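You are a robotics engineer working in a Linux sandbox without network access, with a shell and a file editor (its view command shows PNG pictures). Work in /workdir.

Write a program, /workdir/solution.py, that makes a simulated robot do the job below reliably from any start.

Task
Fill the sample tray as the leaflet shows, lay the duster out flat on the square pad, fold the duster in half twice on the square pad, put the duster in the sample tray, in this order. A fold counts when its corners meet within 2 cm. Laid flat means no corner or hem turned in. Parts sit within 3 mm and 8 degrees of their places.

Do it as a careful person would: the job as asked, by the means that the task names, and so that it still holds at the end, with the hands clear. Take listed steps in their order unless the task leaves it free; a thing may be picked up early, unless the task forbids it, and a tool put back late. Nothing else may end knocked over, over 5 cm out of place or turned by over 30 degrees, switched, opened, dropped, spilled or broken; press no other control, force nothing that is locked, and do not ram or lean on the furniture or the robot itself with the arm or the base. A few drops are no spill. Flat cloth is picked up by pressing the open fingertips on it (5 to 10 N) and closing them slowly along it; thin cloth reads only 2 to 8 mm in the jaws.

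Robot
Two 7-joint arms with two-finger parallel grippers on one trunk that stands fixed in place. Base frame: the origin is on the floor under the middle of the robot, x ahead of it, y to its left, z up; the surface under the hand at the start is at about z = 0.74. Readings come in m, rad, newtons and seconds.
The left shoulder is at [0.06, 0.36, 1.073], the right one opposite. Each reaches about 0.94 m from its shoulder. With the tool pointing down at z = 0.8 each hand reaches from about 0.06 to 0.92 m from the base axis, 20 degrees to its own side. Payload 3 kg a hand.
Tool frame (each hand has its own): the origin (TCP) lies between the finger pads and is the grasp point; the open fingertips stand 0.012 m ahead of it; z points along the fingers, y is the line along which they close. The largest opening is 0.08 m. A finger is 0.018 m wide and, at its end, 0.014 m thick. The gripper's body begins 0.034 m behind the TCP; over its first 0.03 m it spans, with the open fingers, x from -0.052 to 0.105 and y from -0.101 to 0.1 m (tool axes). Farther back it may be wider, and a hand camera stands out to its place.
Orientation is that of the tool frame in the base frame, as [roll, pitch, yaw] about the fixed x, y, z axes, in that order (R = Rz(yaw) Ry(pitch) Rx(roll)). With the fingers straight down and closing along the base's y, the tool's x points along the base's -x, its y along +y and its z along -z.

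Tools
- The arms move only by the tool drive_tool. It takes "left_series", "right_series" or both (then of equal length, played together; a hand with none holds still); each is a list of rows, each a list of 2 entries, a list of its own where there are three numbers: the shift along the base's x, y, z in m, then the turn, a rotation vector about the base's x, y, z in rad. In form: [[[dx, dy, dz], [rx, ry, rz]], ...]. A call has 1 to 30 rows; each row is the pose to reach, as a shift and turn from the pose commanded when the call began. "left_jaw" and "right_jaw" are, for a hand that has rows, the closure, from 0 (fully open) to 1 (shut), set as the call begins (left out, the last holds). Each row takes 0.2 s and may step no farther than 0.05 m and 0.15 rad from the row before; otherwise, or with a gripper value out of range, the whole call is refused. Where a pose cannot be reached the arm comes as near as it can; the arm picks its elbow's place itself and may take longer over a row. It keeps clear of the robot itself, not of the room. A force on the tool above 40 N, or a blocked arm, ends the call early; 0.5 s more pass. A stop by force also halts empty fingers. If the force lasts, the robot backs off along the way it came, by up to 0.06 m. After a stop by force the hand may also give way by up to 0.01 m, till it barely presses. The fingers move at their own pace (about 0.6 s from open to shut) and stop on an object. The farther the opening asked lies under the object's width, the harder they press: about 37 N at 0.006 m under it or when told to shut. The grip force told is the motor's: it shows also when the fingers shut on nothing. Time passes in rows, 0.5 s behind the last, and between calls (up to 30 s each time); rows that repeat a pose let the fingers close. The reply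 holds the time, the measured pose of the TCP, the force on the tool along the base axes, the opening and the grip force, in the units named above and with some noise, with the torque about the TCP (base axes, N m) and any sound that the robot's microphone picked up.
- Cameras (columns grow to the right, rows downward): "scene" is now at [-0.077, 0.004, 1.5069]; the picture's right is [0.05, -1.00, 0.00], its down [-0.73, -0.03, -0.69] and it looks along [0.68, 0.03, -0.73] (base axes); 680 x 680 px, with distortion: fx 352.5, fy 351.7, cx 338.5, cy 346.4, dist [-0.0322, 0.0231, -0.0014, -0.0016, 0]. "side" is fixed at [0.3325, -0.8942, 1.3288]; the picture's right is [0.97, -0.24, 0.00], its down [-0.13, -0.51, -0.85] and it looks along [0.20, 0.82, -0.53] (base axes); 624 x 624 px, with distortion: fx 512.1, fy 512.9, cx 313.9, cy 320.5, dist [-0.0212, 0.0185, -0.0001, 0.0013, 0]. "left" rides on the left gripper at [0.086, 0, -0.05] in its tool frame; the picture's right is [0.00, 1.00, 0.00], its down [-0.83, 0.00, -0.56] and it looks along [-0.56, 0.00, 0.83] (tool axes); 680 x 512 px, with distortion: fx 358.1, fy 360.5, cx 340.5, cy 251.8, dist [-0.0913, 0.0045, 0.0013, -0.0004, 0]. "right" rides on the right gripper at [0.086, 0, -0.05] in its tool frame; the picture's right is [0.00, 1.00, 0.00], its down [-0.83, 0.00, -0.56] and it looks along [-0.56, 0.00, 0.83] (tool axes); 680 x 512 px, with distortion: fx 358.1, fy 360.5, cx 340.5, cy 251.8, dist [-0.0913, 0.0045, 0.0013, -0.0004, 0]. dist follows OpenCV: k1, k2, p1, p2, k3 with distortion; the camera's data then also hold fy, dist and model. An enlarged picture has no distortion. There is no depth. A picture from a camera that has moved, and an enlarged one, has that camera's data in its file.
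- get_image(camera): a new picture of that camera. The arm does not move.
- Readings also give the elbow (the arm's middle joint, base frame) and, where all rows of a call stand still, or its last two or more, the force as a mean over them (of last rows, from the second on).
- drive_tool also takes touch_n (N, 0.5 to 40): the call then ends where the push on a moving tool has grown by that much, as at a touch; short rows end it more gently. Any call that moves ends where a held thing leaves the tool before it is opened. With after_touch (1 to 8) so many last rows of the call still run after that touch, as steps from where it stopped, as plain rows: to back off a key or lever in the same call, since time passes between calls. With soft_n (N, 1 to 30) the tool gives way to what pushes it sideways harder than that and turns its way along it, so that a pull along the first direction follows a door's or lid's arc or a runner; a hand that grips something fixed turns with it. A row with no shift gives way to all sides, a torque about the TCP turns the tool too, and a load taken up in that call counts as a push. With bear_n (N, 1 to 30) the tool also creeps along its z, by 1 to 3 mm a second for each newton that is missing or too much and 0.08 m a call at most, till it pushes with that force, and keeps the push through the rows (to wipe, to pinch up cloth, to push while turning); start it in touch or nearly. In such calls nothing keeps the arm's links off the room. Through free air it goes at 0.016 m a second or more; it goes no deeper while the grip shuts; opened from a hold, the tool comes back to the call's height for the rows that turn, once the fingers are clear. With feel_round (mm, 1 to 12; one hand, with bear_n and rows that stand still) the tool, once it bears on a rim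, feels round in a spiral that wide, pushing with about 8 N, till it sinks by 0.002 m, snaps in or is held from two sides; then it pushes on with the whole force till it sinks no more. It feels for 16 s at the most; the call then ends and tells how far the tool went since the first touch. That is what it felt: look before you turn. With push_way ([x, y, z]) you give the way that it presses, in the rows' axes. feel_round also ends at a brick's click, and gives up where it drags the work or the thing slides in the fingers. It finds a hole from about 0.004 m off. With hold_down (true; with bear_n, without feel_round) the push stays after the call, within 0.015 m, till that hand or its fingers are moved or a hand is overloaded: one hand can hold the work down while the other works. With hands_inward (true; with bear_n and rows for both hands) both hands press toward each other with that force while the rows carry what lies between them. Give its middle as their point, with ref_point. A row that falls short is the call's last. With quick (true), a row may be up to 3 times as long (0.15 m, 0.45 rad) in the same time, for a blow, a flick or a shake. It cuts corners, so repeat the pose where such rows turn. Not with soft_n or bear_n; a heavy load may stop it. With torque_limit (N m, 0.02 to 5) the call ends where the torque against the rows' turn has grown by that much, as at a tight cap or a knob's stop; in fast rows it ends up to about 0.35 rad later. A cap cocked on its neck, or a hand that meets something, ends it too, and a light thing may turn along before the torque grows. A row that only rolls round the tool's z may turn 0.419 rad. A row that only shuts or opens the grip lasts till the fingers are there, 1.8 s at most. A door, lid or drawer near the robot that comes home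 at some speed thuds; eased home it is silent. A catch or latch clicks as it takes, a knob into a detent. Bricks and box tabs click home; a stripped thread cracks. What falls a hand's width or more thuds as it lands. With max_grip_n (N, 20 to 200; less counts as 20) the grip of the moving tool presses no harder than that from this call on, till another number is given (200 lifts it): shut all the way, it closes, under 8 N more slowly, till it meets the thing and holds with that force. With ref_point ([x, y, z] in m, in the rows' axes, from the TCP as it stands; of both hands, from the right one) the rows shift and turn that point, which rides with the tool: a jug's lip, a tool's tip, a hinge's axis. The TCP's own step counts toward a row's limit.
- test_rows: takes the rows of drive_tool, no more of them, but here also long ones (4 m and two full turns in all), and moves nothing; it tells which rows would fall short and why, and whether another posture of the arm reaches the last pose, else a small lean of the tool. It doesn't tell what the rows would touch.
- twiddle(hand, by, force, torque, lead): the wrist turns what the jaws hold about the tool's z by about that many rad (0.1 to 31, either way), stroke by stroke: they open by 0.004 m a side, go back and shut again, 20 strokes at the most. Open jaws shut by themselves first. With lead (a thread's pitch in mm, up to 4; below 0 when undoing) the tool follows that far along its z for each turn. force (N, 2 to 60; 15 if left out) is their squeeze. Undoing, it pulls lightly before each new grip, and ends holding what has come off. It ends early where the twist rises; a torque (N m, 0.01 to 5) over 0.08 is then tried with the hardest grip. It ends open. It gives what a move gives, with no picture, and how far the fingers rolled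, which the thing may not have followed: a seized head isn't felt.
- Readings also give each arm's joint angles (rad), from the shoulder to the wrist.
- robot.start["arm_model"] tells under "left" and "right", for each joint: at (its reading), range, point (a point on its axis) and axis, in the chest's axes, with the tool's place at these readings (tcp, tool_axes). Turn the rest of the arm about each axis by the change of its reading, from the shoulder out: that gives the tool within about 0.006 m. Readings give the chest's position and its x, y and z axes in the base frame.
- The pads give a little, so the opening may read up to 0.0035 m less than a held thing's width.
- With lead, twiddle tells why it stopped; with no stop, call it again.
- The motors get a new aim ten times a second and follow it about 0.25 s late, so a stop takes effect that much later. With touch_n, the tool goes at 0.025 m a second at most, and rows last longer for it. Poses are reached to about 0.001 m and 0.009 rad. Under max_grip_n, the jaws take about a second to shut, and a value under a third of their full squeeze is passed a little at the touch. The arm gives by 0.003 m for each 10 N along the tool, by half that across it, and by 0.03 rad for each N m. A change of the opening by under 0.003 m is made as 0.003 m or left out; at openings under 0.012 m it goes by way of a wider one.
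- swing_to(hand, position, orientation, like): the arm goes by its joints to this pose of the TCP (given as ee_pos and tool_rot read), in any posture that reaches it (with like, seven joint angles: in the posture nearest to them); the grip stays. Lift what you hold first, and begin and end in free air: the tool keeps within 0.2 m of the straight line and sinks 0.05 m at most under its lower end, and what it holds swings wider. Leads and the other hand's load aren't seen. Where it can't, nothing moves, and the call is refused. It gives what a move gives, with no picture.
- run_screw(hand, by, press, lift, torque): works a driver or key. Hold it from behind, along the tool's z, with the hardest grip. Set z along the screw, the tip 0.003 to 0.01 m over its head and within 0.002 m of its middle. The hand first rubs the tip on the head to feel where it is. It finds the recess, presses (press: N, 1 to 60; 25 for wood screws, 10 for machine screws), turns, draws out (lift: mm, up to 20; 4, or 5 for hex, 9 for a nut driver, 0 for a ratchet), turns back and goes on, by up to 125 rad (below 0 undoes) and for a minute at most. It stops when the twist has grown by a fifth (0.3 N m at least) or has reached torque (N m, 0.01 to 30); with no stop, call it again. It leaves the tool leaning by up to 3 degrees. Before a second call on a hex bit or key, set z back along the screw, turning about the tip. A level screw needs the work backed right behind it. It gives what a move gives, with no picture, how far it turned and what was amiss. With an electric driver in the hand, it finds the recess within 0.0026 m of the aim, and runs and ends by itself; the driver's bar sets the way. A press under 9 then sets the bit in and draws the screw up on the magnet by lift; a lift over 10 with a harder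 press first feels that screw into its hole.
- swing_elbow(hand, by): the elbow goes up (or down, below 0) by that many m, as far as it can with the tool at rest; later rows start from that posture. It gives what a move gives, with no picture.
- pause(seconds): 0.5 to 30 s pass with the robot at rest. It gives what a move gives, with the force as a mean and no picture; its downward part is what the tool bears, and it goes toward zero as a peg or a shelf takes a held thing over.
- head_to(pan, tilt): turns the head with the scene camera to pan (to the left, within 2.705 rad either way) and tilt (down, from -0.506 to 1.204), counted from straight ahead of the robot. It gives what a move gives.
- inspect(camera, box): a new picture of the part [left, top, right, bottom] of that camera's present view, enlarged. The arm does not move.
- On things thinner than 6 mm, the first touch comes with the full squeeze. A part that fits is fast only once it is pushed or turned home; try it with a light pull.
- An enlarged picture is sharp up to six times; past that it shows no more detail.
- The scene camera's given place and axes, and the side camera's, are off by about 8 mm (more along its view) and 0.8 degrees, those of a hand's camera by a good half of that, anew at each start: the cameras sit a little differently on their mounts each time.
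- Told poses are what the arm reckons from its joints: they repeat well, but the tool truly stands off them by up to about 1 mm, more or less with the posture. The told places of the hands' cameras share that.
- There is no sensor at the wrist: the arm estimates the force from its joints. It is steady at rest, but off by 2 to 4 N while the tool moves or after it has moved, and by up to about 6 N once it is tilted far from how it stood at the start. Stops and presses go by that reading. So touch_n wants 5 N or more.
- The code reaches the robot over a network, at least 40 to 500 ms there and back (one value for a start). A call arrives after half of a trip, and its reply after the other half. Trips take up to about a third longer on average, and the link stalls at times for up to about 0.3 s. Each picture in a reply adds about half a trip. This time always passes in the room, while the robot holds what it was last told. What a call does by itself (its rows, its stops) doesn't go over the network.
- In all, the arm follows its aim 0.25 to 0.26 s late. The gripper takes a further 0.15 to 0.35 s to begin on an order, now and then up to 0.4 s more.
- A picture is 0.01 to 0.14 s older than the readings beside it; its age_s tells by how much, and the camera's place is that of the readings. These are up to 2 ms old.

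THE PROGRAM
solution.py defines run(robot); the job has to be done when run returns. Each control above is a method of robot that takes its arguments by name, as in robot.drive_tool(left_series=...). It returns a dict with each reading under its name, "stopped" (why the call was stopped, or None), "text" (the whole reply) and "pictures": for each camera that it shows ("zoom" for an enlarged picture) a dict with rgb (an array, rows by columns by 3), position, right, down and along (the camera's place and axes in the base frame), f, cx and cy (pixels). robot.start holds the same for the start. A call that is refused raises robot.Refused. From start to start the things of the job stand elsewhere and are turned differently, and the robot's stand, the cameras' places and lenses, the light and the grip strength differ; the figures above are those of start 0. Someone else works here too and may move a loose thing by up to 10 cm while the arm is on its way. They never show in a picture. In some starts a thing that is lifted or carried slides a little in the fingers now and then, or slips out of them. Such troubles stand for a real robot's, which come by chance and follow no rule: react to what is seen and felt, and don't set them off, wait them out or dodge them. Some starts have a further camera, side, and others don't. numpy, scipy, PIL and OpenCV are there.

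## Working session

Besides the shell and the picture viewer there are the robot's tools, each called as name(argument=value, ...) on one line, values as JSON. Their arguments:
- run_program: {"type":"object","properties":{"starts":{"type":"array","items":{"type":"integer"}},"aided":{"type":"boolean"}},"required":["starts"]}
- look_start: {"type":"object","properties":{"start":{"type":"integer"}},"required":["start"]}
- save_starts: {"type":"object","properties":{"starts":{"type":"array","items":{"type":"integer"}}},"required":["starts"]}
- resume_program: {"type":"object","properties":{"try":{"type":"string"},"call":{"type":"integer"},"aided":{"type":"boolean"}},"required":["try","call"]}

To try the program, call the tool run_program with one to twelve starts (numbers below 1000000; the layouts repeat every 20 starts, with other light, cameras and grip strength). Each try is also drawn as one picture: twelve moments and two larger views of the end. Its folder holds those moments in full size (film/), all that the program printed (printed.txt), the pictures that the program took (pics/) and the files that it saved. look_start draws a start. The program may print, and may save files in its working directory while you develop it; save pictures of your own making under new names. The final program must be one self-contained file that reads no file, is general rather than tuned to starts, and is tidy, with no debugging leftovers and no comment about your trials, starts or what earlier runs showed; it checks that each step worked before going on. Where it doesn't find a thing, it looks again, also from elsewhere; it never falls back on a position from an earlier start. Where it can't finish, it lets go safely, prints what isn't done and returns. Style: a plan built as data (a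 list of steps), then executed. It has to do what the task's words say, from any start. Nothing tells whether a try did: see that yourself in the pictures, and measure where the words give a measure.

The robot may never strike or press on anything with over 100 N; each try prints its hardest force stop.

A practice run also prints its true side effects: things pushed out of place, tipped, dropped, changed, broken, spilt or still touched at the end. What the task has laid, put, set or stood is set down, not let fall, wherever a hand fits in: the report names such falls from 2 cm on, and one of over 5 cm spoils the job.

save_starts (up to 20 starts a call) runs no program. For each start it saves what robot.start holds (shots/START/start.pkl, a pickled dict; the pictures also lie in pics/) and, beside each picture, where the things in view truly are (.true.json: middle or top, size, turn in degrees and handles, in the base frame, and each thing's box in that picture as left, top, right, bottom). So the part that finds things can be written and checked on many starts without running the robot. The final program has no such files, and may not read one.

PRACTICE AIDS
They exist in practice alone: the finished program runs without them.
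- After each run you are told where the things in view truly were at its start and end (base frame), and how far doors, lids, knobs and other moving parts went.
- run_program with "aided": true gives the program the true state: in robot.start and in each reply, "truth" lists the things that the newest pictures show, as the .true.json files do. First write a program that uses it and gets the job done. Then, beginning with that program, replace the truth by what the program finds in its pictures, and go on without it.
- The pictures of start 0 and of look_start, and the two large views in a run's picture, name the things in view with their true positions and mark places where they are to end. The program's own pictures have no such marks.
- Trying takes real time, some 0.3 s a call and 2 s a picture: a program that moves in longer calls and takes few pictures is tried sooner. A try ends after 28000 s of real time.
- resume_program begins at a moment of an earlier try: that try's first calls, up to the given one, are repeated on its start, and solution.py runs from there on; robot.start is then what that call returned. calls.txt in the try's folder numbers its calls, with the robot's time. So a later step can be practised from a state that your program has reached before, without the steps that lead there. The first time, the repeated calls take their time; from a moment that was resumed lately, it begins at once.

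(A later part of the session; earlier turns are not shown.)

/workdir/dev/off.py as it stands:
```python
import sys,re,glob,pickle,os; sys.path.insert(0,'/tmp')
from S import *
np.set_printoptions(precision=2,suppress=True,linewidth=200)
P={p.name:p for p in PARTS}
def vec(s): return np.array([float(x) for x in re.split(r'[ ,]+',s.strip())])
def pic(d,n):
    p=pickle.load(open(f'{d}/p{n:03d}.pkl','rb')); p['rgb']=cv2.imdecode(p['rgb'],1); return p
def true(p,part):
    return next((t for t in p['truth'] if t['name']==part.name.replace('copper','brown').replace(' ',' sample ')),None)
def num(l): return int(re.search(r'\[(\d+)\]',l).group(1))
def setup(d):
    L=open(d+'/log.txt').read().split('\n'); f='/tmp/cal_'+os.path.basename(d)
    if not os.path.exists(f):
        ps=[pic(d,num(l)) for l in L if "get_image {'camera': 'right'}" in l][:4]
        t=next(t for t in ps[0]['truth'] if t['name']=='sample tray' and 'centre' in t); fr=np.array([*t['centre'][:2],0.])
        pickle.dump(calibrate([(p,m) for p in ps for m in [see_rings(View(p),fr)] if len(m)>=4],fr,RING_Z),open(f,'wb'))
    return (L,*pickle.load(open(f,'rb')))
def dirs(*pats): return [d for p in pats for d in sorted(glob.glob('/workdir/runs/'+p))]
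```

```bash
cd /workdir; cat src/a_base.py src/b_see.py
```

```text
"""Fill the sample tray, lay the duster flat, fold it twice and put it in the tray."""
from collections import Counter, namedtuple
from functools import partial
from itertools import product

import cv2
import numpy as np
from scipy import ndimage, optimize
from scipy.spatial.transform import Rotation

HANDS = ("left", "right")
SHOULDER = {"left": np.array([0.06, 0.36, 1.073]), "right": np.array([0.06, -0.36, 1.073])}
OUTWARD = {"left": 1, "right": -1}
MAX_OPENING = 0.08
FINGERTIP = 0.012
CAMERA_MOUNT = np.array([0.086, 0.0, -0.05])
CAMERA_TILT = np.arctan2(0.563, 0.8265)
FINGERS_DOWN = Rotation.from_matrix(np.diag([-1.0, 1.0, -1.0]))
UP = np.array([0.0, 0.0, 1.0])
TABLE_Z = 0.74


class Trouble(Exception):
    """A step did not work out."""


# ---------------------------------------------------------------- geometry

def unit(v):
    v = np.asarray(v, float)
    return v / max(np.linalg.norm(v), 1e-12)


def heading(angle):
    return np.array([np.cos(angle), np.sin(angle)])


def bearing(v):
    return float(np.arctan2(v[1], v[0]))


def normal(v):
    return np.array([-v[1], v[0]])


def distance(a, b):
    return float(np.linalg.norm(np.asarray(a) - np.asarray(b)))


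def nearest_angle(angle, to, period=2 * np.pi):
    return (angle - to + period / 2) % period - period / 2 + to


def at_height(xy, z):
    xy = np.asarray(xy, float)[..., :2]
    return np.concatenate([xy, np.broadcast_to(z, xy.shape[:-1])[..., None]], -1)


def placed(points, frame):
    """Points of a thing's own frame in the base frame; frame is (x, y, yaw)."""
    c, s = np.cos(frame[2]), np.sin(frame[2])
    return np.asarray(points, float) @ np.array([[c, s], [-s, c]]) + np.asarray(frame[:2])


def within(frame, points):
    """Points of the base frame in a thing's own frame."""
    return placed(np.asarray(points)[..., :2] - frame[:2], (0, 0, -frame[2]))


class Pose(namedtuple("Pose", "position yaw lean")):
    """A tool pose: yaw 0 has the camera toward the robot, lean is the way the wrist is tipped (rad)."""

    def __new__(cls, position, yaw=0.0, lean=(0.0, 0.0)):
        return super().__new__(cls, np.array(position, float), float(yaw), np.array(lean, float))

    @property
    def rotation(self):
        tip = Rotation.from_rotvec([-self.lean[1], self.lean[0], 0.0])
        return tip * Rotation.from_euler("z", self.yaw) * FINGERS_DOWN

    def at(self, position):
        return Pose(position, self.yaw, self.lean)

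    def shifted(self, shift):
        return self.at(self.position + shift)

    def level(self, z):
        return self.at(at_height(self.position, z))

    def toward(self, other, part):
        return Pose(*(a + (b - a) * part for a, b in zip(self, other)))


def easy_yaw(hand, position):
    """The yaw in the middle of the wrist's range at this place."""
    return bearing(np.asarray(position)[:2] - SHOULDER[hand][:2]) - OUTWARD[hand] * np.pi / 4


def arm_span(hand, pose):
    """How far the wrist's middle stands from the shoulder."""
    tilt = np.linalg.norm(pose.lean)
    axis = np.array([*(pose.lean * np.sinc(tilt / np.pi)), np.cos(tilt)])
    flange = pose.position + 0.207 * axis - SHOULDER[hand]
    along = flange @ axis
    return float(np.hypot(np.linalg.norm(flange - along * axis) - 0.088, along))


def in_reach(hand, pose):
    return 0.215 < arm_span(hand, pose) < 0.704 and abs(pose.yaw - easy_yaw(hand, pose.position)) < 2.65


def eased(hand, pose, axis=None, most=0.8):
    """The pose, leaned as little as it takes to come within reach (only along axis, if given), or None."""
    way = unit(SHOULDER[hand][:2] - pose.position[:2]) if axis is None else axis
    leaned = (Pose(pose.position, pose.yaw, pose.lean + way * amount * sign)
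              for amount in np.arange(0, most + 0.01, 0.02) for sign in (1, -1))
    return next((option for option in leaned if in_reach(hand, option)), None)


def in_steps(stations, step, turn):
    """Stations (each with a pose for every moving hand), with others put between them to keep the steps small."""
    rows = stations[:1]
    for goals in stations[1:]:
        legs = list(zip(rows[-1], goals))
        count = max(1, *(int(np.ceil(max(distance(a.position, b.position) / step,
                                         np.hypot(a.yaw - b.yaw, distance(a.lean, b.lean)) / turn))) for a, b in legs))
        rows += [[a.toward(b, (i + 1) / count) for a, b in legs] for i in range(count)]
    return rows


def looking_pose(target, height, yaw=0.0, slant=0.0):
    """The pose from which a hand's camera looks at target, slant rad off the vertical."""
    pose = Pose(target, yaw, heading(yaw) * (CAMERA_TILT - slant))
    along = pose.rotation.apply([-np.sin(CAMERA_TILT), 0.0, np.cos(CAMERA_TILT)])
    return pose.shifted(-along * height - pose.rotation.apply(CAMERA_MOUNT))


# ---------------------------------------------------------------- pictures

class View:
    """A picture with its camera; error is the mount's shift and turn in the camera's own axes."""

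    def __init__(self, picture, error=np.zeros(6)):
        self.picture = picture
        self.rgb = picture["rgb"]
        axes = np.column_stack([picture["right"], picture["down"], picture["along"]])
        self.position = np.asarray(picture["position"]) + axes @ error[:3]
        self.axes = axes @ Rotation.from_rotvec(error[3:]).as_matrix()
        self.focus = np.array([picture["f"], picture.get("fy", picture["f"])])
        self.middle = np.array([picture["cx"], picture["cy"]])
        self.dist = np.asarray(picture.get("dist", np.zeros(5)), float)
        self.size = np.array(self.rgb.shape[1::-1])

    def _distort(self, q):
        k1, k2, p1, p2, k3 = self.dist
        x, y = q[..., 0], q[..., 1]
        r2 = np.minimum(x * x + y * y, 3.0)
        gain = 1 + r2 * (k1 + r2 * (k2 + r2 * k3))
        return np.stack([x * gain + 2 * p1 * x * y + p2 * (r2 + 2 * x * x),
                         y * gain + 2 * p2 * x * y + p1 * (r2 + 2 * y * y)], -1)

    def project(self, points):
        local = (np.asarray(points, float) - self.position) @ self.axes
        return self._distort(local[..., :2] / np.maximum(local[..., 2:], 1e-4)) * self.focus + self.middle

    def on_plane(self, pixels, z):
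        seen = (np.asarray(pixels, float) - self.middle) / self.focus
        q = seen.copy()
        for _ in range(12):
            q += seen - self._distort(q)
        rays = at_height(q, 1.0) @ self.axes.T
        return self.position[:2] + rays[..., :2] * ((z - self.position[2]) / rays[..., 2:])

    def shows(self, points, margin=2):
        pixels = self.project(points)
        return np.all((pixels >= margin) & (pixels <= self.size - 1 - margin), -1)

    def sample(self, points, image=None):
        """The picture's values at a grid (rows, columns, 3) of points."""
        pixels = self.project(points).clip(-9, 4000).astype(np.float32)
        image = self.rgb.astype(np.float32) if image is None else image
        return cv2.remap(image, pixels[..., 0], pixels[..., 1], cv2.INTER_LINEAR, borderMode=cv2.BORDER_REPLICATE)


class Grid:
    """A map of a level plane: rows run along x, columns along y."""

    def __init__(self, middle, half, cell):
        self.cell = cell
        self.origin = np.asarray(middle, float)[:2] - half
        self.shape = tuple(np.round(2 * np.broadcast_to(half, 2) / cell).astype(int) + 1)

    def points(self, z):
        return at_height(self.place(np.moveaxis(np.indices(self.shape), 0, -1)), z)

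    def place(self, index):
        return self.origin + np.asarray(index) * self.cell

    def index(self, xy):
        return (np.asarray(xy)[..., :2] - self.origin) / self.cell


# ---------------------------------------------------------------- the robot

class Body:
    """The robot's controls in terms of poses, with its newest readings."""

    def __init__(self, robot):
        self.robot = robot
        self.readings = dict(robot.start)
        self.pictures = dict(robot.start["pictures"])
        self.camera_error = {camera: np.zeros(6) for camera in HANDS + ("scene",)}

    def call(self, control, **arguments):
        try:
            reply = getattr(self.robot, control)(**arguments)
        except self.robot.Refused as refusal:
            raise Trouble(f"{control} was refused: {refusal}") from refusal
        self.readings.update(reply)
        return reply

    def pose(self, hand):
        position = self.readings[hand + "_ee_pos"]
        rotation = Rotation.from_euler("xyz", self.readings[hand + "_tool_rot"])
        wrist = -rotation.apply(UP)
        lean = unit(wrist[:2]) * np.arccos(np.clip(wrist[2], -1, 1))
        twist = Pose(position, 0.0, lean).rotation.inv() * rotation
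        return Pose(position, nearest_angle(-twist.as_rotvec()[2], easy_yaw(hand, position)), lean)

    def opening(self, hand):
        return self.readings[hand + "_opening"]

    def joints(self, hand):
        return list(self.readings[hand + "_joint angles"])

    def drive(self, routes, step=0.045, opening=None, settle=0, **options):
        """Take each hand through its list of poses, leaned where the reach asks for it; tells whether it got there."""
        hands = list(routes)
        start = [self.pose(hand) for hand in hands]
        rows = [[eased(hand, pose) or pose for hand, pose in zip(hands, row)]
                for row in in_steps([start, *zip(*routes.values())], step, 0.12)[1:]]
        rows = in_steps([start] + rows + rows[-1:] * settle, 0.049, 0.128)
        for first in range(0, len(rows) - 1, 30):
            part, arguments = rows[first + 1:first + 31], dict(options)
            for hand, origin, poses in zip(hands, rows[first], zip(*part)):
                arguments[hand + "_series"] = [[(pose.position - origin.position).tolist(),
                                                (pose.rotation * origin.rotation.inv()).as_rotvec().tolist()]
                                               for pose in poses]
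                if opening is not None and first == 0:
                    arguments[hand + "_jaw"] = 1 - opening / MAX_OPENING
            stopped = self.call("drive_tool", **arguments)["stopped"]
            if stopped or any(distance(self.pose(hand).position, goal.position) > 0.012
                              for hand, goal in zip(hands, part[-1])):
                return False
        return True

    def move(self, hand, *poses, **options):
        return self.drive({hand: poses}, **options)

    def stay(self, hands, rows=1, opening=None, shift=(0.0, 0.0, 0.0), **options):
        """Stand still, after a small shift at most, while the fingers move or the tool bears down."""
        for hand in hands:
            options[hand + "_series"] = [[[float(v) for v in shift], [0.0] * 3]] * rows
            if opening is not None:
                options[hand + "_jaw"] = 1 - opening / MAX_OPENING
        return self.call("drive_tool", **options)

    def view(self, camera):
        self.pictures[camera] = self.call("get_image", camera=camera)["pictures"][camera]
        return View(self.pictures[camera], self.camera_error[camera])

    def camera(self, camera):
        """The camera as it stands now, with its last picture."""
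        picture = dict(self.pictures[camera])
        if camera in HANDS:
            pose = self.pose(camera)
            sine, cosine = np.sin(CAMERA_TILT), np.cos(CAMERA_TILT)
            right, down, along = pose.rotation.apply([[0, 1, 0], [-cosine, 0, -sine], [-sine, 0, cosine]])
            picture.update(position=pose.position + pose.rotation.apply(CAMERA_MOUNT),
                           right=right, down=down, along=along)
        return View(picture, self.camera_error[camera])

    def close_up(self, camera, point, radius):
        """An enlarged picture of what lies within radius of point."""
        now = self.camera(camera)
        zoom = np.clip(now.size[1] * distance(point, now.position) / (2 * radius * now.focus[0]), 1.05, 5.9)
        half = now.size / zoom / 2
        middle = np.clip(now.project(point), half, now.size - half)
        box = [int(v) for v in np.concatenate([middle - half, middle + half])]
        return View(self.call("inspect", camera=camera, box=box)["pictures"]["zoom"], self.camera_error[camera])


# ---------------------------------------------------------------- seeing shapes

# The part of a circle that counts, as seen from the camera.
NEAR_HALF, WHOLE, FAR_HALF = -1, 0, 1


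def lab(rgb):
    """Lightness and the two colour axes, on one scale."""
    return cv2.cvtColor(np.clip(rgb, 0, 255).astype(np.float32) / 255, cv2.COLOR_RGB2Lab)


def edge_field(image, blur=1.0, full=2.0):
    """Edges as complex numbers: the angle is twice the gradient's, the size rises to 1 with contrast."""
    smooth = cv2.GaussianBlur(lab(image), (0, 0), blur)
    slope = cv2.Sobel(smooth, cv2.CV_32F, 0, 1) / 8 + 1j * cv2.Sobel(smooth, cv2.CV_32F, 1, 0) / 8
    field = (slope ** 2).sum(-1)
    return field / (np.abs(field) + full ** 2)


def circle_votes(field, radius, facing=(0, 0)):
    """For each cell, how well a circle round it (or its half that faces a way) lies on edges: 1 at best."""
    reach = int(radius + 3)
    offset = np.arange(-reach, reach + 1)[:, None] + 1j * np.arange(-reach, reach + 1)
    weight = np.exp(-0.5 * ((np.abs(offset) - radius) / 0.8) ** 2)
    if np.any(facing):
        weight *= np.cos(np.angle(offset) - bearing(facing)) > -0.15
    kernel = weight / weight.sum() * np.exp(2j * np.angle(offset))
    return sum(cv2.filter2D(np.float32(part(field)), -1, np.float32(part(kernel)), borderType=cv2.BORDER_CONSTANT)
               for part in (np.real, np.imag))


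def peak(values):
    return np.array(np.unravel_index(np.argmax(values), values.shape))


def edge_points(view, points, normals, z, span):
    """The sharpest edge within span of each point, along its normal, and its contrast."""
    offsets = np.linspace(-span, span, 41)
    strips = lab(view.sample(at_height(points[:, None] + normals[:, None] * offsets[:, None], z)))
    slope = np.linalg.norm(ndimage.gaussian_filter1d(strips, 2.0, axis=1, order=1), axis=-1)
    rows, best = np.arange(len(points)), slope[:, 1:-1].argmax(1) + 1
    before, top, after = (slope[rows, best + i] for i in (-1, 0, 1))
    fine = np.clip(0.5 * (after - before) / np.maximum(2 * top - before - after, 1e-6), -1, 1)
    contrast = np.linalg.norm(strips[:, :4].mean(1) - strips[:, -4:].mean(1), axis=-1)
    return points + normals * (offsets[best] + fine * span / 20)[:, None], contrast


def fine_peak(values):
    """The place of the highest value, to a fraction of a cell."""
    top = np.clip(peak(values), 1, np.array(values.shape) - 2)
    before, after = (np.array([values[tuple(top + way * step)] for step in np.eye(2, dtype=int)]) for way in (-1, 1))
    return top + np.clip(0.5 * (after - before) / np.maximum(2 * values[tuple(top)] - before - after, 1e-6), -0.5, 0.5)


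def fit_circle(view, middle, z, radius, span=0.0012):
    """Middle and radius of the circle near the given one, and the share of its edge that fits."""
    normals = heading(np.linspace(0, 2 * np.pi, 90, endpoint=False)).T
    circle = np.array([*middle[:2], radius])
    for _ in range(2):
        edge, _ = edge_points(view, circle[:2] + normals * circle[2], normals, z, span)
        fit = optimize.least_squares(lambda c: np.linalg.norm(edge - c[:2], axis=1) - c[2], circle,
                                     loss="cauchy", f_scale=span / 6, x_scale=0.001)
        circle = fit.x
    return circle[:2], circle[2], float(np.mean(np.abs(fit.fun) < span / 4))


def find_circle(view, near, z, radius, reach, half=WHOLE, cell=0.0004):
    """The middle of the best circle of that radius within reach of a place, and its votes."""
    grid = Grid(near, reach + radius + 4 * cell, cell)
    points = grid.points(z)
    field = edge_field(view.sample(points), full=1.2) * view.shows(points)
    votes = circle_votes(field, radius / cell, half * (near[:2] - view.position[:2]))
    votes[np.linalg.norm(points[..., :2] - near[:2], axis=-1) > reach] = 0
    return grid.place(fine_peak(votes)), float(votes.max())
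```

```bash
cd /workdir; cat src/f_shape.py; cat dev/fv.py dev/zz.py dev/bay2.py
```

```text
# ---------------------------------------------------------------- seeing the duster

DUSTER_SIDE = 0.267
DUSTER_HUE = np.radians(54)
CLOTH_Z = TABLE_Z + 0.004
FINGERS_ROW, FINGERS_GAP = 0.70, (0.30, 0.68)
Corner = namedtuple("Corner", "place inward clean index")


def is_orange(view, points):
    """Which of a grid of points show the duster's colour."""
    colour = lab(cv2.GaussianBlur(view.sample(points), (0, 0), 0.8))
    chroma = (colour[..., 1] + 1j * colour[..., 2]) * np.exp(-1j * DUSTER_HUE)
    return (chroma.real - 2 * np.abs(chroma.imag) > 15) & view.shows(points)


def orange_patch(view, grid, z):
    """The largest patch of the duster's colour on a grid, holes filled."""
    mask = is_orange(view, grid.points(z))
    labels, count = ndimage.label(ndimage.binary_opening(ndimage.binary_closing(mask), iterations=2))
    if count == 0:
        return mask & False
    return ndimage.binary_fill_holes(labels == 1 + np.argmax(np.bincount(labels.ravel())[1:]))


def clear_of_fingers(view, points, margin=6):
    """Which points a hand's camera shows beside its own open fingers."""
    column, row = np.moveaxis(view.project(points) / view.size, -1, 0)
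    return view.shows(points, margin) & ((row < FINGERS_ROW) | ((column > FINGERS_GAP[0]) & (column < FINGERS_GAP[1])))


class Shape:
    """The duster's outline seen from above: points anticlockwise, a step apart.

    The tips are in the order near right, far right, far left, near left; the sides right, far, left, near.
    """

    STEP = 0.002

    def __init__(self, mask, grid):
        self.spread = float(mask.sum()) * (grid.cell / DUSTER_SIDE) ** 2
        self.middle = grid.place(np.argwhere(mask).mean(0))
        contour = max(cv2.findContours(np.uint8(mask), cv2.RETR_EXTERNAL, cv2.CHAIN_APPROX_NONE)[0], key=len)
        points = grid.place(ndimage.gaussian_filter1d(contour[:, 0, ::-1].astype(float), 1.5, axis=0, mode="wrap"))
        if cv2.contourArea(np.float32(points), oriented=True) < 0:
            points = points[::-1]
        points = np.vstack([points, points[:1]])
        run = np.r_[0, np.cumsum(np.linalg.norm(np.diff(points, axis=0), axis=1))]
        even = np.arange(0, run[-1], self.STEP)
        self.points = np.column_stack([np.interp(even, run, points[:, i]) for i in range(2)])
        self.corners = self._corners()
        self.frame, self.half = self._rectangle()
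        self.tips = [self._tip(placed(way, (0, 0, self.frame[2]))) for way in SQUARE]
        self.sides = np.array([distance(self.tips[i].place, self.tips[(i + 1) % 4].place) for i in range(4)])
        self.notch = max(-self.depth(point) for point in outline(np.array([tip.place for tip in self.tips]), 20)[0])

    def _rectangle(self):
        """The frame and the half sizes of the smallest rectangle round the outline."""
        middle, _, degrees = cv2.minAreaRect(np.float32(self.points))
        frame = np.array([*middle, nearest_angle(np.radians(degrees), 0, np.pi / 2)])
        return frame, np.abs(within(frame, self.points)).max(0)

    def _tip(self, way):
        """The corner that lies farthest out in a direction."""
        index = int(np.argmax(self.points @ way))
        near = [corner for corner in self.corners if distance(corner.place, self.points[index]) < 0.008]
        return near[0] if near else Corner(self.points[index], -unit(way), 0.0, index)

    def depth(self, place):
        """How far a place lies inside the outline."""
        return cv2.pointPolygonTest(np.float32(self.points * 1000), (place[0] * 1000, place[1] * 1000), True) / 1000

    def edge_at(self, place, inward):
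        """Where a line through a place enters the outline."""
        aside = np.abs((self.points - place) @ normal(inward))
        near = self.points[aside < 0.009]
        depth = (near - place) @ inward
        return place + inward * np.median(depth[depth < depth.min() + 0.02]) if len(near) else place

    def stretch(self, index, first, last):
        """The outline's points from first to last m on from an index (back, if below 0)."""
        steps = np.arange(round(abs(first) / self.STEP), round(abs(last) / self.STEP) + 1) * int(np.sign(last))
        return self.points[(index + steps) % len(self.points)]

    def inward(self, index):
        return normal(unit(self.stretch(index, 0, 0.012)[-1] - self.stretch(index, 0, -0.012)[-1]))

    def _corners(self):
        """The outline's tips; clean is 1 for a sharp right angle between straight sides."""
        ahead, behind = ((np.roll(self.points, k, 0) - self.points) @ [1, 1j] for k in (-12, 12))
        angle = np.angle(behind / ahead) % (2 * np.pi)
        corners = []
        for index in np.flatnonzero((angle < 2.3) & (angle == ndimage.minimum_filter1d(angle, 21, mode="wrap"))):
            sides = [self.stretch(index, 0.008, way * 0.045) for way in (1, -1)]
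            lines = [(side.mean(0), unit(side[len(side) // 2:].mean(0) - side[:len(side) // 2].mean(0)))
                     for side in sides]
            wobble = max(np.std(side @ normal(line[1])) for side, line in zip(sides, lines))
            blunt = distance(crossing(*lines), self.points[index])
            askew = np.arcsin(np.clip(lines[0][1] @ lines[1][1], -1, 1))
            clean = np.exp(-(askew / 0.35) ** 2 - (blunt / 0.008) ** 2 - (wobble / 0.0025) ** 2)
            place = crossing(*lines) if blunt < 0.006 else self.points[index]
            corners.append(Corner(place, unit(lines[0][1] + lines[1][1]), float(clean), int(index)))
        return corners

    def straight_from(self, corner, way, slack=0.012):
        """The far end of the straight stretch of outline that leaves a corner."""
        side = self.stretch(corner.index, 0, way * 1.1 * DUSTER_SIDE) - corner.place
        reach = np.linalg.norm(side, axis=1)
        first = heading(bearing(corner.inward) - way * np.pi / 4)
        good = [i for i in range(10, len(side)) if reach[i] < DUSTER_SIDE + 0.01 and unit(side[i]) @ first > 0.9
                and np.abs(side[:i] @ normal(unit(side[i]))).max() < slack]
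        return corner.place + side[max(good, key=lambda i: reach[i], default=10)]


def duster_shape(view, near, half=0.36, z=CLOTH_Z, cell=0.001):
    grid = Grid(near, half, cell)
    mask = orange_patch(view, grid, z)
    return Shape(mask, grid) if mask.sum() * cell ** 2 > 0.0012 else None


def spot_duster(job):
    """Where the duster lies, roughly, by the head's camera."""
    park(job, *HANDS)
    for pan in (0.0, 0.45, -0.45):
        job.body.call("head_to", pan=pan, tilt=0.87)
        shape = duster_shape(job.body.view("scene"), WORK_MIDDLE + [0, 0.2], WORK_HALF, cell=0.003)
        if shape and shape.spread > 0.08:
            return shape.middle
    raise Trouble("the duster is not in sight")


def clings(job, hand):
    """Whether the duster hangs on a fingertip of the open, raised hand."""
    view, pose = job.body.view(hand), job.body.pose(hand)
    round_tip = Grid((0.0, 0.045), 0.014, 0.002).points(FINGERTIP + 0.003)
    share = max(is_orange(view, pose.position + (round_tip * [1, side, 1]) @ pose.rotation.as_matrix().T).mean()
                for side in (1, -1))
    if share > 0.03: print('  NOTE clings', hand, share)
    return share > 0.25


def clear_hands(job):
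    """Raise the hands from the duster, and shake it off low over the table if it clings to a finger."""
    body = job.body
    hands = [hand for hand in HANDS if body.pose(hand).position[2] < TABLE_Z + 0.12]
    rise(job, hands, TABLE_Z + 0.07)
    for _ in range(3):
        if not hands:
            return
        raised = {hand: Pose(at_height(body.pose(hand).position, TABLE_Z + 0.28), body.pose(hand).yaw) for hand in hands}
        body.drive({hand: [pose] for hand, pose in raised.items()}, opening=MAX_OPENING)
        hands = [hand for hand in hands if clings(job, hand)]
        for hand in hands:
            body.move(hand, raised[hand].level(TABLE_Z + 0.17))
            body.call("drive_tool", quick=True,
                      **{hand + "_series": [[[0, 0, dip], [0, 0, 0]] for dip in (-0.07, 0) * 3 + (0,)]})


def overhead_poses(job, near, turn):
    """The camera that can look down on a place, and the poses of both hands for that."""
    yaw = -np.pi / 2 + turn
    left = looking_pose(at_height(near + heading(yaw) * 0.07, TABLE_Z), 0.45, yaw, 0.15)
    if arm_span("left", left) < 0.72:
        aside = Pose([max(job.pad[0] - 0.08, 0.42), min(job.pad[1], near[1]) - 0.42, 0.95], np.pi / 2)
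        return "left", {"left": [left], "right": [aside]}
    park(job, "left")
    return "right", {"right": [looking_pose(at_height(near, TABLE_Z), 0.42, turn, 0.2)]}


def look_at_duster(job, near):
    """The duster's whole outline, seen from above."""
    clear_hands(job)
    for attempt in range(5):
        camera, routes = overhead_poses(job, near, 0.5 * (attempt % 2))
        if job.body.drive(routes, opening=MAX_OPENING):
            view = job.body.view(camera)
            shape = duster_shape(view, near)
            if shape and shape.spread > 0.08:
                if clear_of_fingers(view, at_height(shape.points, CLOTH_Z)).all():
                    job.duster = shape
                    job.body.robot.seen(shape)
                    unwind(job, 0.4)
                    return shape
                near = shape.frame[:2]
                continue
        near = spot_duster(job)
    raise Trouble("the duster cannot be seen whole")


from off import *
D=pickle.load(open('/tmp/folds.pkl','rb'))
def crease(a,z,deep=.014,sig=1.5):
    g=Grid(a.frame,.16,.001); L=np.log(a.view.sample(g.points(z)).sum(-1)+10)
    m=cv2.fillPoly(np.zeros(g.shape,np.uint8),[np.int32(g.index(a.points)[:,::-1].round())],1); dep=ndimage.distance_transform_edt(m)*.001
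    G=ndimage.gaussian_gradient_magnitude(L,sig); return G,dep,g
if __name__=='__main__':
 for st in map(int,sys.argv[1]):
  rows=[]
  for o in D:
    if o['st']!=st: continue
    b,a,c=o['b'],o['a'],o['ca']; H=np.linalg.norm(c[:,None,:2]-c[None,:,:2],axis=-1)
    h=H.max() if st>1 else np.sort(H,1)[:,1].max(); size=SECOND_FOLD.size*[1,2 if st==1 else 1]
    G,dep,g=crease(a,CLOTH_Z if st<3 else TRAY_FLOOR_Z+.012); P=g.points(0)[...,:2]
    nearc=np.min([np.linalg.norm(P-a.tips[i].place,axis=-1) for i in ((1,2) if st==1 else (2,))],0)<.075
    e=[np.sort(G[(dep>d)&nearc])[-40]*1000 for d in (.012,.018,.024)]
    rows.append((round(h*1000),o['d'].replace('_start',' ')[-6:],'out %.0f'%(1000*max(-b.depth(p) for p in a.points)) if b else '',*(2000*a.half).round().astype(int),'e%.0f,%.0f,%.0f'%tuple(e)))
  print(st); print(' | '.join(' '.join(map(str,r)) for r in sorted(rows,key=lambda r:r[0])))
# zz.py cols px globs: all scene zooms and the last look of runs
from off import *
cols,px=int(sys.argv[1]),int(sys.argv[2]); out=[]
for d in dirs(*sys.argv[3:]):
    L=open(d+'/log.txt').read().split('\n'); N=[num(l) for l in L if ' inspect ' in l][-cols+1:]+[num(l) for l in L if l.startswith('  SHAPE')][-1:]
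    for n in N:
        p=pic(d,n); im=p['rgb'][...,::-1]; h,w=im.shape[:2]; s=min(h,w); im=cv2.resize(im[(h-s)//2:(h+s)//2,(w-s)//2:(w+s)//2],(px,px),interpolation=cv2.INTER_AREA); cv2.putText(im,d[-12:]+':%d'%n,(3,14),0,.4,(0,255,255),1); out.append(im)
    out+=[out[0]*0]*(-len(out)%cols)
cv2.imwrite('../view/a.png',np.vstack([np.hstack(out[i:i+cols]) for i in range(0,len(out),cols)]))
# every look in the bay (first of each settle), with the variant
from off import *
from zs import camerr
out=[]
for d in dirs(*sys.argv[3:]):
    L=open(d+'/log.txt').read().split('\n'); v=''; st=0
    for l in L:
        if 'NOTE stow' in l: v=l.split()[-1]
        if l.startswith('STEP'): st='settle' in l and re.search(sys.argv[2],v) is not None
        m=re.match(r'  SHAPE \[(\d+)\]',l)
        if st and m:
            st=0; n=int(m[1]); p=pic(d,n); w=View(p,camerr(d)[p['cam']]); c=np.array(next(t for t in p['truth'] if t['name']=='duster')['own_corners']); z=TRAY_FLOOR_Z+.012
            s=duster_shape(w,c.mean(0)[:2],.3,z); g=Grid(s.frame,.11,.001); im=np.ascontiguousarray(w.sample(g.points(z)).astype(np.uint8)[...,::-1])
            for q in c: cv2.circle(im,tuple(int(x) for x in g.index(q)[::-1]),2,(255,0,0),1)
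            im=np.ascontiguousarray(im[::-1,::-1]); cv2.putText(im,d.split('start')[1]+':%d %s h%.0f'%(n,v,1000*max(distance(a[:2],b[:2]) for a in c for b in c)),(3,14),0,.45,(0,255,255),1); out.append(im)
cols=int(sys.argv[1]); out+=[out[0]*0]*(-len(out)%cols); cv2.imwrite('../view/a.png',np.vstack([np.hstack(out[i:i+cols]) for i in range(0,len(out),cols)]))
```

```bash
cd /workdir; cat src/g_cloth.py
```

```text
# ---------------------------------------------------------------- handling the duster

PRESS_Z = TABLE_Z + 0.020
HOVER_Z = TABLE_Z + 0.060
X, Y = np.eye(2)

# inset: from the cloth's edge to the middle between the fingers; least: the opening that shows a good hold.
Pinch = namedtuple("Pinch", "opening inset force least")
HEAP_PINCH = Pinch(opening=0.035, inset=0.014, force=8, least=0.0008)
EDGE_PINCH = Pinch(opening=0.032, inset=0.009, force=7, least=0.0008)

# length: of the cloth under the hands; travel: of the hands as they come down; low, lean: how they end.
Landing = namedtuple("Landing", "length travel low lean")
SHEET_LANDING = Landing(length=0.256, travel=0.31, low=0.033, lean=0.38)
SPREAD_LANDING = Landing(length=0.23, travel=0.27, low=0.033, lean=0.3)


def home(job):
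    """The frame in which the duster is to lie: on the pad, a little toward where both hands work best."""
    return np.array([*placed((np.clip(0.55 - job.pad[0], -0.018, 0.018), 0.0), job.pad), job.pad[2]])


def workable(job, hand, pose, opening):
    """The pose, tilted into reach with the fingertips level; None if it is out of reach or close to other things."""
    pose = eased(hand, pose, heading(pose.yaw), most=0.4)
    if pose is None or clearance(job, pose, opening, None) <= 0:
        return None
    off_walls = max(box_gap(job.tray, TRAY_HALF, pose.position), -box_gap(bay_frame(job), BAY_HALF, pose.position))
    return pose if off_walls > 0.025 + opening / 2 else None


def one_hand(hand, place, closing, like=None):
    """A pose at place whose fingers close along a direction."""
    like = easy_yaw(hand, place) if like is None else like
    return Pose(at_height(place, PRESS_Z), nearest_angle(bearing(closing) + np.pi / 2, like, np.pi))


def in_line(middle, along, span, z=PRESS_Z):
    """Poses for both hands, back to back and span apart along a direction that runs from the right to the left one."""
    yaw = nearest_angle(bearing(along), np.pi / 2)
    return {hand: Pose(at_height(middle + along * OUTWARD[hand] * span / 2, z), yaw - np.pi * (hand == "left"))
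            for hand in HANDS}


def by_hand(stations):
    return {hand: [station[hand] for station in stations] for hand in stations[0]}


def hand_span(job):
    return distance(*(job.body.pose(hand).position for hand in HANDS))


def holds(job, hand, least=0.0008):
    return least < job.body.opening(hand) < 0.02


def press(job, poses, opening, force, slant=None):
    """Bring the fingertips down on the cloth; with slant, they stroke onto it along that shift (one for each hand)."""
    slant = slant or dict.fromkeys(poses, np.zeros(2))
    stations = [{hand: pose.shifted(at_height(-slant[hand] * back, high)) for hand, pose in poses.items()}
                for back, high in ((1.0, 0.045), (1.0, 0.012), (0.3, 0.004), (0.0, 0.0))]
    rise(job, poses, HOVER_Z)
    if not (job.body.drive(by_hand(stations[:1]), opening=opening) and job.body.drive(by_hand(stations[1:]), step=0.017)):
        raise Trouble("the hands cannot get down to the duster")
    job.body.stay(poses, 7, bear_n=force)


def pinch(job, poses, how, inward=None):
    """Press the open fingertips on the cloth and close them slowly along it.

    With inward, the finger on that side stays where it is and the other one comes to it, so that no layer is dragged.
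    """
    body, poses = job.body, {hand: workable(job, hand, pose, how.opening) for hand, pose in poses.items()}
    if not all(poses.values()):
        raise Trouble("the duster cannot be pinched where it lies")
    press(job, poses, how.opening, how.force)
    if inward is None:
        body.stay(poses, 3, opening=0.0, bear_n=how.force)
    else:
        widths = np.linspace(how.opening, 0.012, 6)
        for width, narrower in zip(widths, [*widths[1:], 0.0]):
            body.stay(poses, 2, narrower, at_height(inward * min(width - narrower, 0.008) / 2, 0.0), bear_n=how.force)
    body.drive({hand: [body.pose(hand).shifted(UP * 0.012)] for hand in poses}, step=0.006, opening=0.0)
    if not all(holds(job, hand, how.least) for hand in poses):
        raise Trouble("the pinch did not take the cloth")


def carry(job, stations, step=0.03, settle=0):
    """Move the hands that hold the cloth."""
    if not job.body.drive(by_hand(stations), step=step, settle=settle):
        raise Trouble("the duster slipped or the hands were stopped")
    if not all(holds(job, hand) for hand in stations[0]):
        raise Trouble("the duster slipped")


def land(job, lifted, ends, way, how):
    """Lift the cloth till it hangs, then draw it out along a direction, shallow at first so that no hem turns under."""
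    def station(part, high):
        return {hand: Pose(at_height(pose.position[:2] + way * how.travel * (part - 1), TABLE_Z + high),
                           pose.yaw, way * how.lean * max(part, 0)) for hand, pose in ends.items()}

    carry(job, [lifted, station(-0.05, how.length + 0.025)], settle=3)
    carry(job, [station(part, how.length - (how.length - how.low) * part ** 2) for part in np.linspace(0, 1, 9)], 0.025)


def drag(job, ends, force=4):
    """Move the hands that press on the cloth."""
    job.body.drive({hand: [pose.level(job.body.pose(hand).position[2])] for hand, pose in ends.items()},
                   step=0.015, bear_n=force)
    rise(job, ends, HOVER_Z)


def let_go(job, hands, opening=0.035):
    job.body.stay(hands, 2, opening=opening)
    rise(job, hands, HOVER_Z + 0.01)


def lay_aside(job):
    """After a mishap: lower what is still held onto the pad and let go."""
    holding = [hand for hand in HANDS if holds(job, hand)]
    routes = {hand: [job.body.pose(hand)] for hand in holding}
    if len(holding) == 1 and routes[holding[0]][0].position[2] > HOVER_Z:
        pose = routes[holding[0]][0]
        park(job, *set(HANDS) - set(holding))
        routes[holding[0]] = [pose.at(at_height(job.pad + [0, 0.03, 0], pose.position[2]))]
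    if holding:
        job.body.drive({hand: poses + [poses[-1].level(min(poses[-1].position[2], TABLE_Z + 0.04))]
                        for hand, poses in routes.items()}, step=0.03)
        let_go(job, holding)
    rise(job, HANDS, HOVER_Z)


# ---------------------------------------------------------------- opening the duster out

HEM_SPOT, TRAIL_HEM_SPOT = 0.08, 0.055
SHORT_TRAIL, LONG_TRAIL = 0.245, 0.305


def hem_spots(shape):
    """Indices into the outline that are likely to lie on a hem, a little way from a corner; the likeliest first."""
    options = []
    for corner, way in product(shape.corners, (1, -1)):
        straight = distance(shape.straight_from(corner, way, 0.006), corner.place)
        along = np.clip(straight - 0.015, 0.045, HEM_SPOT)
        worth = corner.clean + 4 * min(straight, 0.09) - (straight > DUSTER_SIDE)
        options.append((-worth, int(corner.index + way * along / shape.STEP) % len(shape.points)))
    return [index for _, index in sorted(options)] + list(range(0, len(shape.points), 20))


def fetch(job, shape):
    """Bring the duster back to the pad from on the tray or beyond it."""
    spots = sorted(Grid(shape.middle, 0.15, 0.02).points(0.0).reshape(-1, 3)[:, :2], key=shape.depth, reverse=True)
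    poses = (one_hand("right", spot, X).shifted(UP * 0.01) for spot in spots if shape.depth(spot) > 0.01)
    pose = next((pose for pose in poses if workable(job, "right", pose, HEAP_PINCH.opening)), None)
    if pose is None:
        raise Trouble("the duster is out of reach")
    park(job, "left")
    pinch(job, {"right": pose}, HEAP_PINCH)
    carry(job, [{"right": pose.level(TABLE_Z + 0.32)}])
    lay_aside(job)


def lift_and_trail(job, shape, spots):
    """Hang the duster from the left hand, by the first of these spots that it can pinch, and lay it down in a trail."""
    poses = (one_hand("left", shape.points[i] + shape.inward(i) * HEAP_PINCH.inset, shape.inward(i)) for i in spots)
    pose = next((pose for pose in poses if workable(job, "left", pose, HEAP_PINCH.opening)), None)
    if pose is None:
        raise Trouble("the duster is out of reach")
    pinch(job, {"left": pose}, HEAP_PINCH)
    far_left = max(job.pad[1] - 0.1, 0.0)
    x, y = np.clip(job.pad[0] - 0.05, 0.43, 0.52 - 0.3 * far_left), job.pad[1] - 0.25 * far_left
    yaw = nearest_angle(-np.pi / 2, pose.yaw)
    carry(job, [{"left": station} for station in (
        Pose(at_height((pose.position[:2] + shape.middle) / 2, TABLE_Z + 0.21), pose.yaw),
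        Pose(at_height(shape.middle, TABLE_Z + 0.41), pose.yaw), Pose([x, y - 0.09, TABLE_Z + 0.41], yaw))],
        step=0.04, settle=3)
    carry(job, [{"left": Pose([x, y + aside, TABLE_Z + high], yaw)}
                for aside, high in ((-0.08, 0.35), (0.03, 0.29), (0.26, 0.07), (0.32, 0.045))])


def see_trail(job):
    """The outline of the trail, and its tip, which is a corner of the duster."""
    held = job.body.pose("left").position[:2]
    view = look_from(job, "right", looking_pose(at_height(held - [0, 0.27], TABLE_Z), 0.30, np.pi / 2, 0.35))
    shape = duster_shape(view, held - [0, 0.2], 0.25)
    if shape is None:
        raise Trouble("the duster's trail is not in sight")
    index = int(np.argmax(np.linalg.norm(shape.points - held, axis=1)))
    tip = shape.points[index]
    near_tip = shape.points[np.linalg.norm(shape.points - tip, axis=1) < 0.04]
    print('  NOTE trail', round(distance(tip, held), 3))
    return shape, Corner(tip, unit(near_tip.mean(0) - tip), 0.0, index)


def tip_grips(tip):
    """Poses for the right hand that take the very tip of a trail."""
    return [one_hand("right", tip.place + tip.inward * 0.018, closing, np.pi / 2) for closing in (normal(tip.inward), X)]


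def hem_grips(shape, tip):
    """Poses for the right hand that take a hem beside the tip of a trail, the one that runs out wider first."""
    held = unit(shape.middle - tip.place)
    spots = [int(tip.index + way * TRAIL_HEM_SPOT / shape.STEP) % len(shape.points) for way in (1, -1)]
    spots.sort(key=lambda i: unit(shape.points[i] - tip.place) @ held)
    print('  NOTE hem')
    return [one_hand("right", shape.points[i] + shape.inward(i) * EDGE_PINCH.inset, shape.inward(i), np.pi / 2) for i in spots]


def spread_across(job, grips):
    """Take the trail's far end too, stretch the duster between the hands and lay it down so that a hem faces the robot."""
    pose = next((pose for pose in grips if workable(job, "right", pose, HEAP_PINCH.opening)), grips[0])
    pinch(job, {"right": pose}, HEAP_PINCH)
    way, end = heading(-0.4), np.array([max(job.pad[0] + 0.04, 0.62), job.pad[1] + 0.05])
    start = end - way * SPREAD_LANDING.travel
    carry(job, [{hand: job.body.pose(hand).level(TABLE_Z + 0.13) for hand in HANDS},
                in_line(start, normal(way), hand_span(job) - 0.017, TABLE_Z + 0.26)])
    job.body.drive(by_hand([in_line(start, normal(way), 0.40, TABLE_Z + 0.26)]), step=0.005, touch_n=5)
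    span = hand_span(job) - 0.008
    print('  NOTE span', round(span, 3))
    land(job, in_line(start, normal(way), span, TABLE_Z + 0.26), in_line(end, normal(way), span), way, SPREAD_LANDING)
    let_go(job, HANDS)
    return end - way * 0.09


def open_out(job, shape, attempt):
    """Spread the duster between a corner and a spot on a hem across from it; gives the place where it lies.

    A short trail is a bundle, which falls open when hung by its tip; a long one hangs by a corner, else by a hem.
    """
    spots = hem_spots(shape)[attempt // 2 % 3:]
    for _ in range(3):
        lift_and_trail(job, shape, spots)
        trail, tip = see_trail(job)
        length = distance(tip.place, job.body.pose("left").position[:2])
        if length > SHORT_TRAIL:
            return spread_across(job, hem_grips(trail, tip) if length > LONG_TRAIL else tip_grips(tip))
        let_go(job, ["left"])
        shape = look_at_duster(job, tip.place + Y * length / 2)
        spots = np.argsort(np.linalg.norm(shape.points - tip.place, axis=1))
    return shape.middle


def best_edge(job, shape):
    """Poses for pinching the straight edge that is most likely a whole hem, and its inward way; or None."""
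    options = []
    for corner, way, turn in product(shape.corners, (1, -1), (1, -1)):
        end = shape.straight_from(corner, way)
        length, along = distance(end, corner.place), unit(end - corner.place)
        partners = [other.clean for other in shape.corners if distance(other.place, end) < 0.02]
        is_hem = corner.clean > 0.25 and length > 0.17 or partners and 0.23 < length < DUSTER_SIDE + 0.005
        inward = normal(along) * way
        poses = in_line((corner.place + end) / 2 + inward * EDGE_PINCH.inset, along * turn, length - 0.028)
        if is_hem and along[1] * turn > (0.5 if length < 0.24 else 0.25) and \
                all(workable(job, hand, pose, EDGE_PINCH.opening) for hand, pose in poses.items()):
            worth = length + 0.1 * (corner.clean + max(partners, default=0)) + 0.03 * along[1] * turn
            options.append((worth, poses, inward))
    return max(options, key=lambda option: option[0])[1:] if options else None


def lay_out(job, poses, inward):
    """Lift the duster by an edge and draw it down onto the pad, the other side up, which undoes the pinch's crease."""
    pinch(job, poses, EDGE_PINCH)
    right, left = (poses[hand].position[:2] for hand in ("right", "left"))
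    along, span, travel = unit(left - right), distance(left, right), SHEET_LANDING.travel
    way = X * np.sign(inward @ -normal(along))
    start = np.clip(home(job)[:2] + way * (0.125 - travel), [0.31, -np.inf], [0.82, np.inf])
    land(job, in_line((left + right) / 2 + inward * 0.05, along, span, TABLE_Z + 0.2),
         in_line(start + way * travel, Y, span), way, SHEET_LANDING)
    let_go(job, HANDS)


# ---------------------------------------------------------------- smoothing the duster

def inside(shape, spot, depth=0.016):
    """A spot of the shape's frame, drawn toward the middle till it lies on the cloth."""
    return next((spot * part for part in np.arange(1, 0.3, -0.03)
                 if shape.depth(placed(spot * part, shape.frame)) > depth), spot * 0.3)


def comb(job, shape, goal):
    """Draw the duster forward or back by its two leading corners, which unrolls what is turned under behind."""
    way = np.sign(goal[0] - shape.frame[0]) or 1.0
    short = DUSTER_SIDE / 2 - shape.half
    spots = {hand: inside(shape, (shape.half - 0.024) * [way, OUTWARD[hand]]) for hand in HANDS}
    starts = {hand: Pose(at_height(placed(spot, shape.frame), PRESS_Z), -OUTWARD[hand] * np.pi / 2 + shape.frame[2])
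              for hand, spot in spots.items()}
    wider = np.clip(short[1], 0.0, 0.010) + 0.001
    ends = {hand: Pose(at_height(placed(spot + [way * short[0], OUTWARD[hand] * wider], goal), PRESS_Z),
                       -OUTWARD[hand] * np.pi / 2 + goal[2]) for hand, spot in spots.items()}
    if min(box_gap(job.tray, TRAY_HALF, pose.position) for pose in starts.values()) < 0.03:
        raise Trouble("the duster lies too close to the tray")
    press(job, starts, 0.0, 4, {hand: np.array([way * 0.035, OUTWARD[hand] * 0.02]) for hand in HANDS})
    drag(job, ends)


def draw_sideways(job, shape, goal):
    """Draw the duster left or right by its leading edge."""
    way = np.sign(goal[1] - shape.frame[1]) or 1.0
    spot = Y * way * (shape.half[1] - 0.03)
    start = Pose(at_height(placed(spot, shape.frame), PRESS_Z), shape.frame[2] - np.pi / 2)
    end = Pose(at_height(placed(Y * way * (DUSTER_SIDE / 2 - 0.03), goal), PRESS_Z), goal[2] - np.pi / 2)
    if box_gap(job.tray, TRAY_HALF, start.position) < 0.03:
        raise Trouble("the duster lies too close to the tray")
    press(job, {"left": start}, MAX_OPENING, 5)
    drag(job, {"left": end}, 5)


def brush(job, shape, axis):
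    """Sweep the fingertips outward over two opposite edges, just above the cloth, which turns hems out."""
    for way, share in product((1, -1), (1, -1)):
        out = placed(axis * way, (0, 0, shape.frame[2]))
        edge = placed(axis * way * shape.half + normal(axis) * share * (shape.half @ np.abs(normal(axis)) - 0.062), shape.frame)
        start, end = (one_hand("left", edge + out * ahead, normal(out), -0.8) for ahead in (-0.06, 0.03))
        end = eased("left", end, heading(end.yaw), 0.4)
        if end and clearance(job, end, MAX_OPENING, None) > 0.002:
            start = end.at(start.position)
            job.body.move("left", start.level(HOVER_Z), opening=MAX_OPENING)
            job.body.move("left", start, end, end.level(HOVER_Z), step=0.02)


def iron_corners(job, shape):
    """Stroke each blunt corner outward, just above the cloth, and press its crease flat."""
    for way, tip in zip(SQUARE, shape.tips):
        corner, out = placed(way * shape.half, shape.frame), unit(placed(way, (0, 0, shape.frame[2])))
        end = eased("left", one_hand("left", corner - out * 0.012, out))
        if tip.clean < 0.55 and end and workable(job, "left", end, 0.0):
            start = end.at(at_height(corner - out * (0.045 + 2 * max(0.0, -shape.depth(corner))), PRESS_Z + 0.003))
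            press(job, {"left": start}, 0.0, 4)
            z = job.body.pose("left").position[2] + 0.003
            job.body.move("left", start.level(z), end.level(z), step=0.01)
            job.body.stay(["left"], 7, bear_n=10)
            job.body.move("left", end.shifted(at_height(out * 0.004, 0.045)))


def comb_lengthwise(job, shape):
    comb(job, shape, home(job) + [0.07 if job.pad[0] < 0.57 else -0.065, 0, 0])


def comb_sideways(job, shape):
    draw_sideways(job, shape, home(job) + [0, 0.07, 0])


def brush_lengthwise(job, shape):
    brush(job, shape, X)


def brush_sideways(job, shape):
    brush(job, shape, Y)


def is_flat(shape):
    """Whether the outline is the whole square, with sharp corners and straight hems."""
    return (shape.spread > 0.94 and shape.sides.min() > DUSTER_SIDE - 0.0115 and shape.notch < 0.011
            and min(tip.clean for tip in shape.tips) > 0.35)


def is_squarish(shape):
    return shape.spread > 0.8 and shape.spread * DUSTER_SIDE ** 2 > 0.88 * 4 * shape.half.prod()


def on_pad(job, shape):
    return box_gap(job.pad, PAD_HALF, shape.points).max() < -0.003


def next_smoothing(shape, done):
    """The smoothing move that this shape calls for, the least tried one first."""
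    short = shape.sides < DUSTER_SIDE - 0.009
    lengthwise, sideways = short[[0, 2]].any() or not short.any(), short[[1, 3]].any() or not short.any()
    blunt = min(tip.clean for tip in shape.tips) < 0.45 and shape.spread > 0.92
    moves = [move for move, wanted in ((iron_corners, blunt), (comb_lengthwise, lengthwise), (comb_sideways, sideways),
                                       (brush_lengthwise, lengthwise), (brush_sideways, sideways)) if wanted]
    return min(moves, key=done.count)


def worth_laying(shape, laid):
    """Whether laying the duster out once more may help, given how far it was spread before each earlier laying."""
    if shape.spread < 0.62:
        return not laid
    return len(laid) < 2 or len(laid) < 5 and (shape.spread > 0.85 or shape.spread > laid[-1] + 0.04)


def lay_flat(job):
    """Open the duster out and smooth it till it lies flat on the pad."""
    near, smoothed, laid, trails = spot_duster(job), [], [], 0
    for _ in range(60):
        shape = look_at_duster(job, near)
        near, off = job.pad[:2], shape.frame - home(job)
        if is_flat(shape) and on_pad(job, shape):
            return
        try:
            if within(job.tray, shape.middle)[1] < TRAY_HALF[1] + 0.02:
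                fetch(job, shape)
            elif is_squarish(shape) and abs(off[1]) > max(abs(off[0]), 0.03):
                draw_sideways(job, shape, home(job))
            elif is_squarish(shape) and (is_flat(shape) or abs(off[0]) > 0.04):
                comb(job, shape, home(job))
            elif is_squarish(shape) and len(smoothed) < 5:
                smoothed.append(next_smoothing(shape, smoothed))
                print('  DO', smoothed[-1].__name__)
                smoothed[-1](job, shape)
            elif worth_laying(shape, laid) and (edge := best_edge(job, shape)):
                smoothed, laid = [], laid + [shape.spread]
                print('  DO lay')
                lay_out(job, *edge)
            else:
                smoothed, laid, trails = [], [], trails + 1
                print('  DO trail')
                near = open_out(job, shape, trails - 1)
        except Trouble as trouble:
            print("Laying the duster out:", trouble)
            lay_aside(job)
    raise Trouble("it will not lie flat")
```

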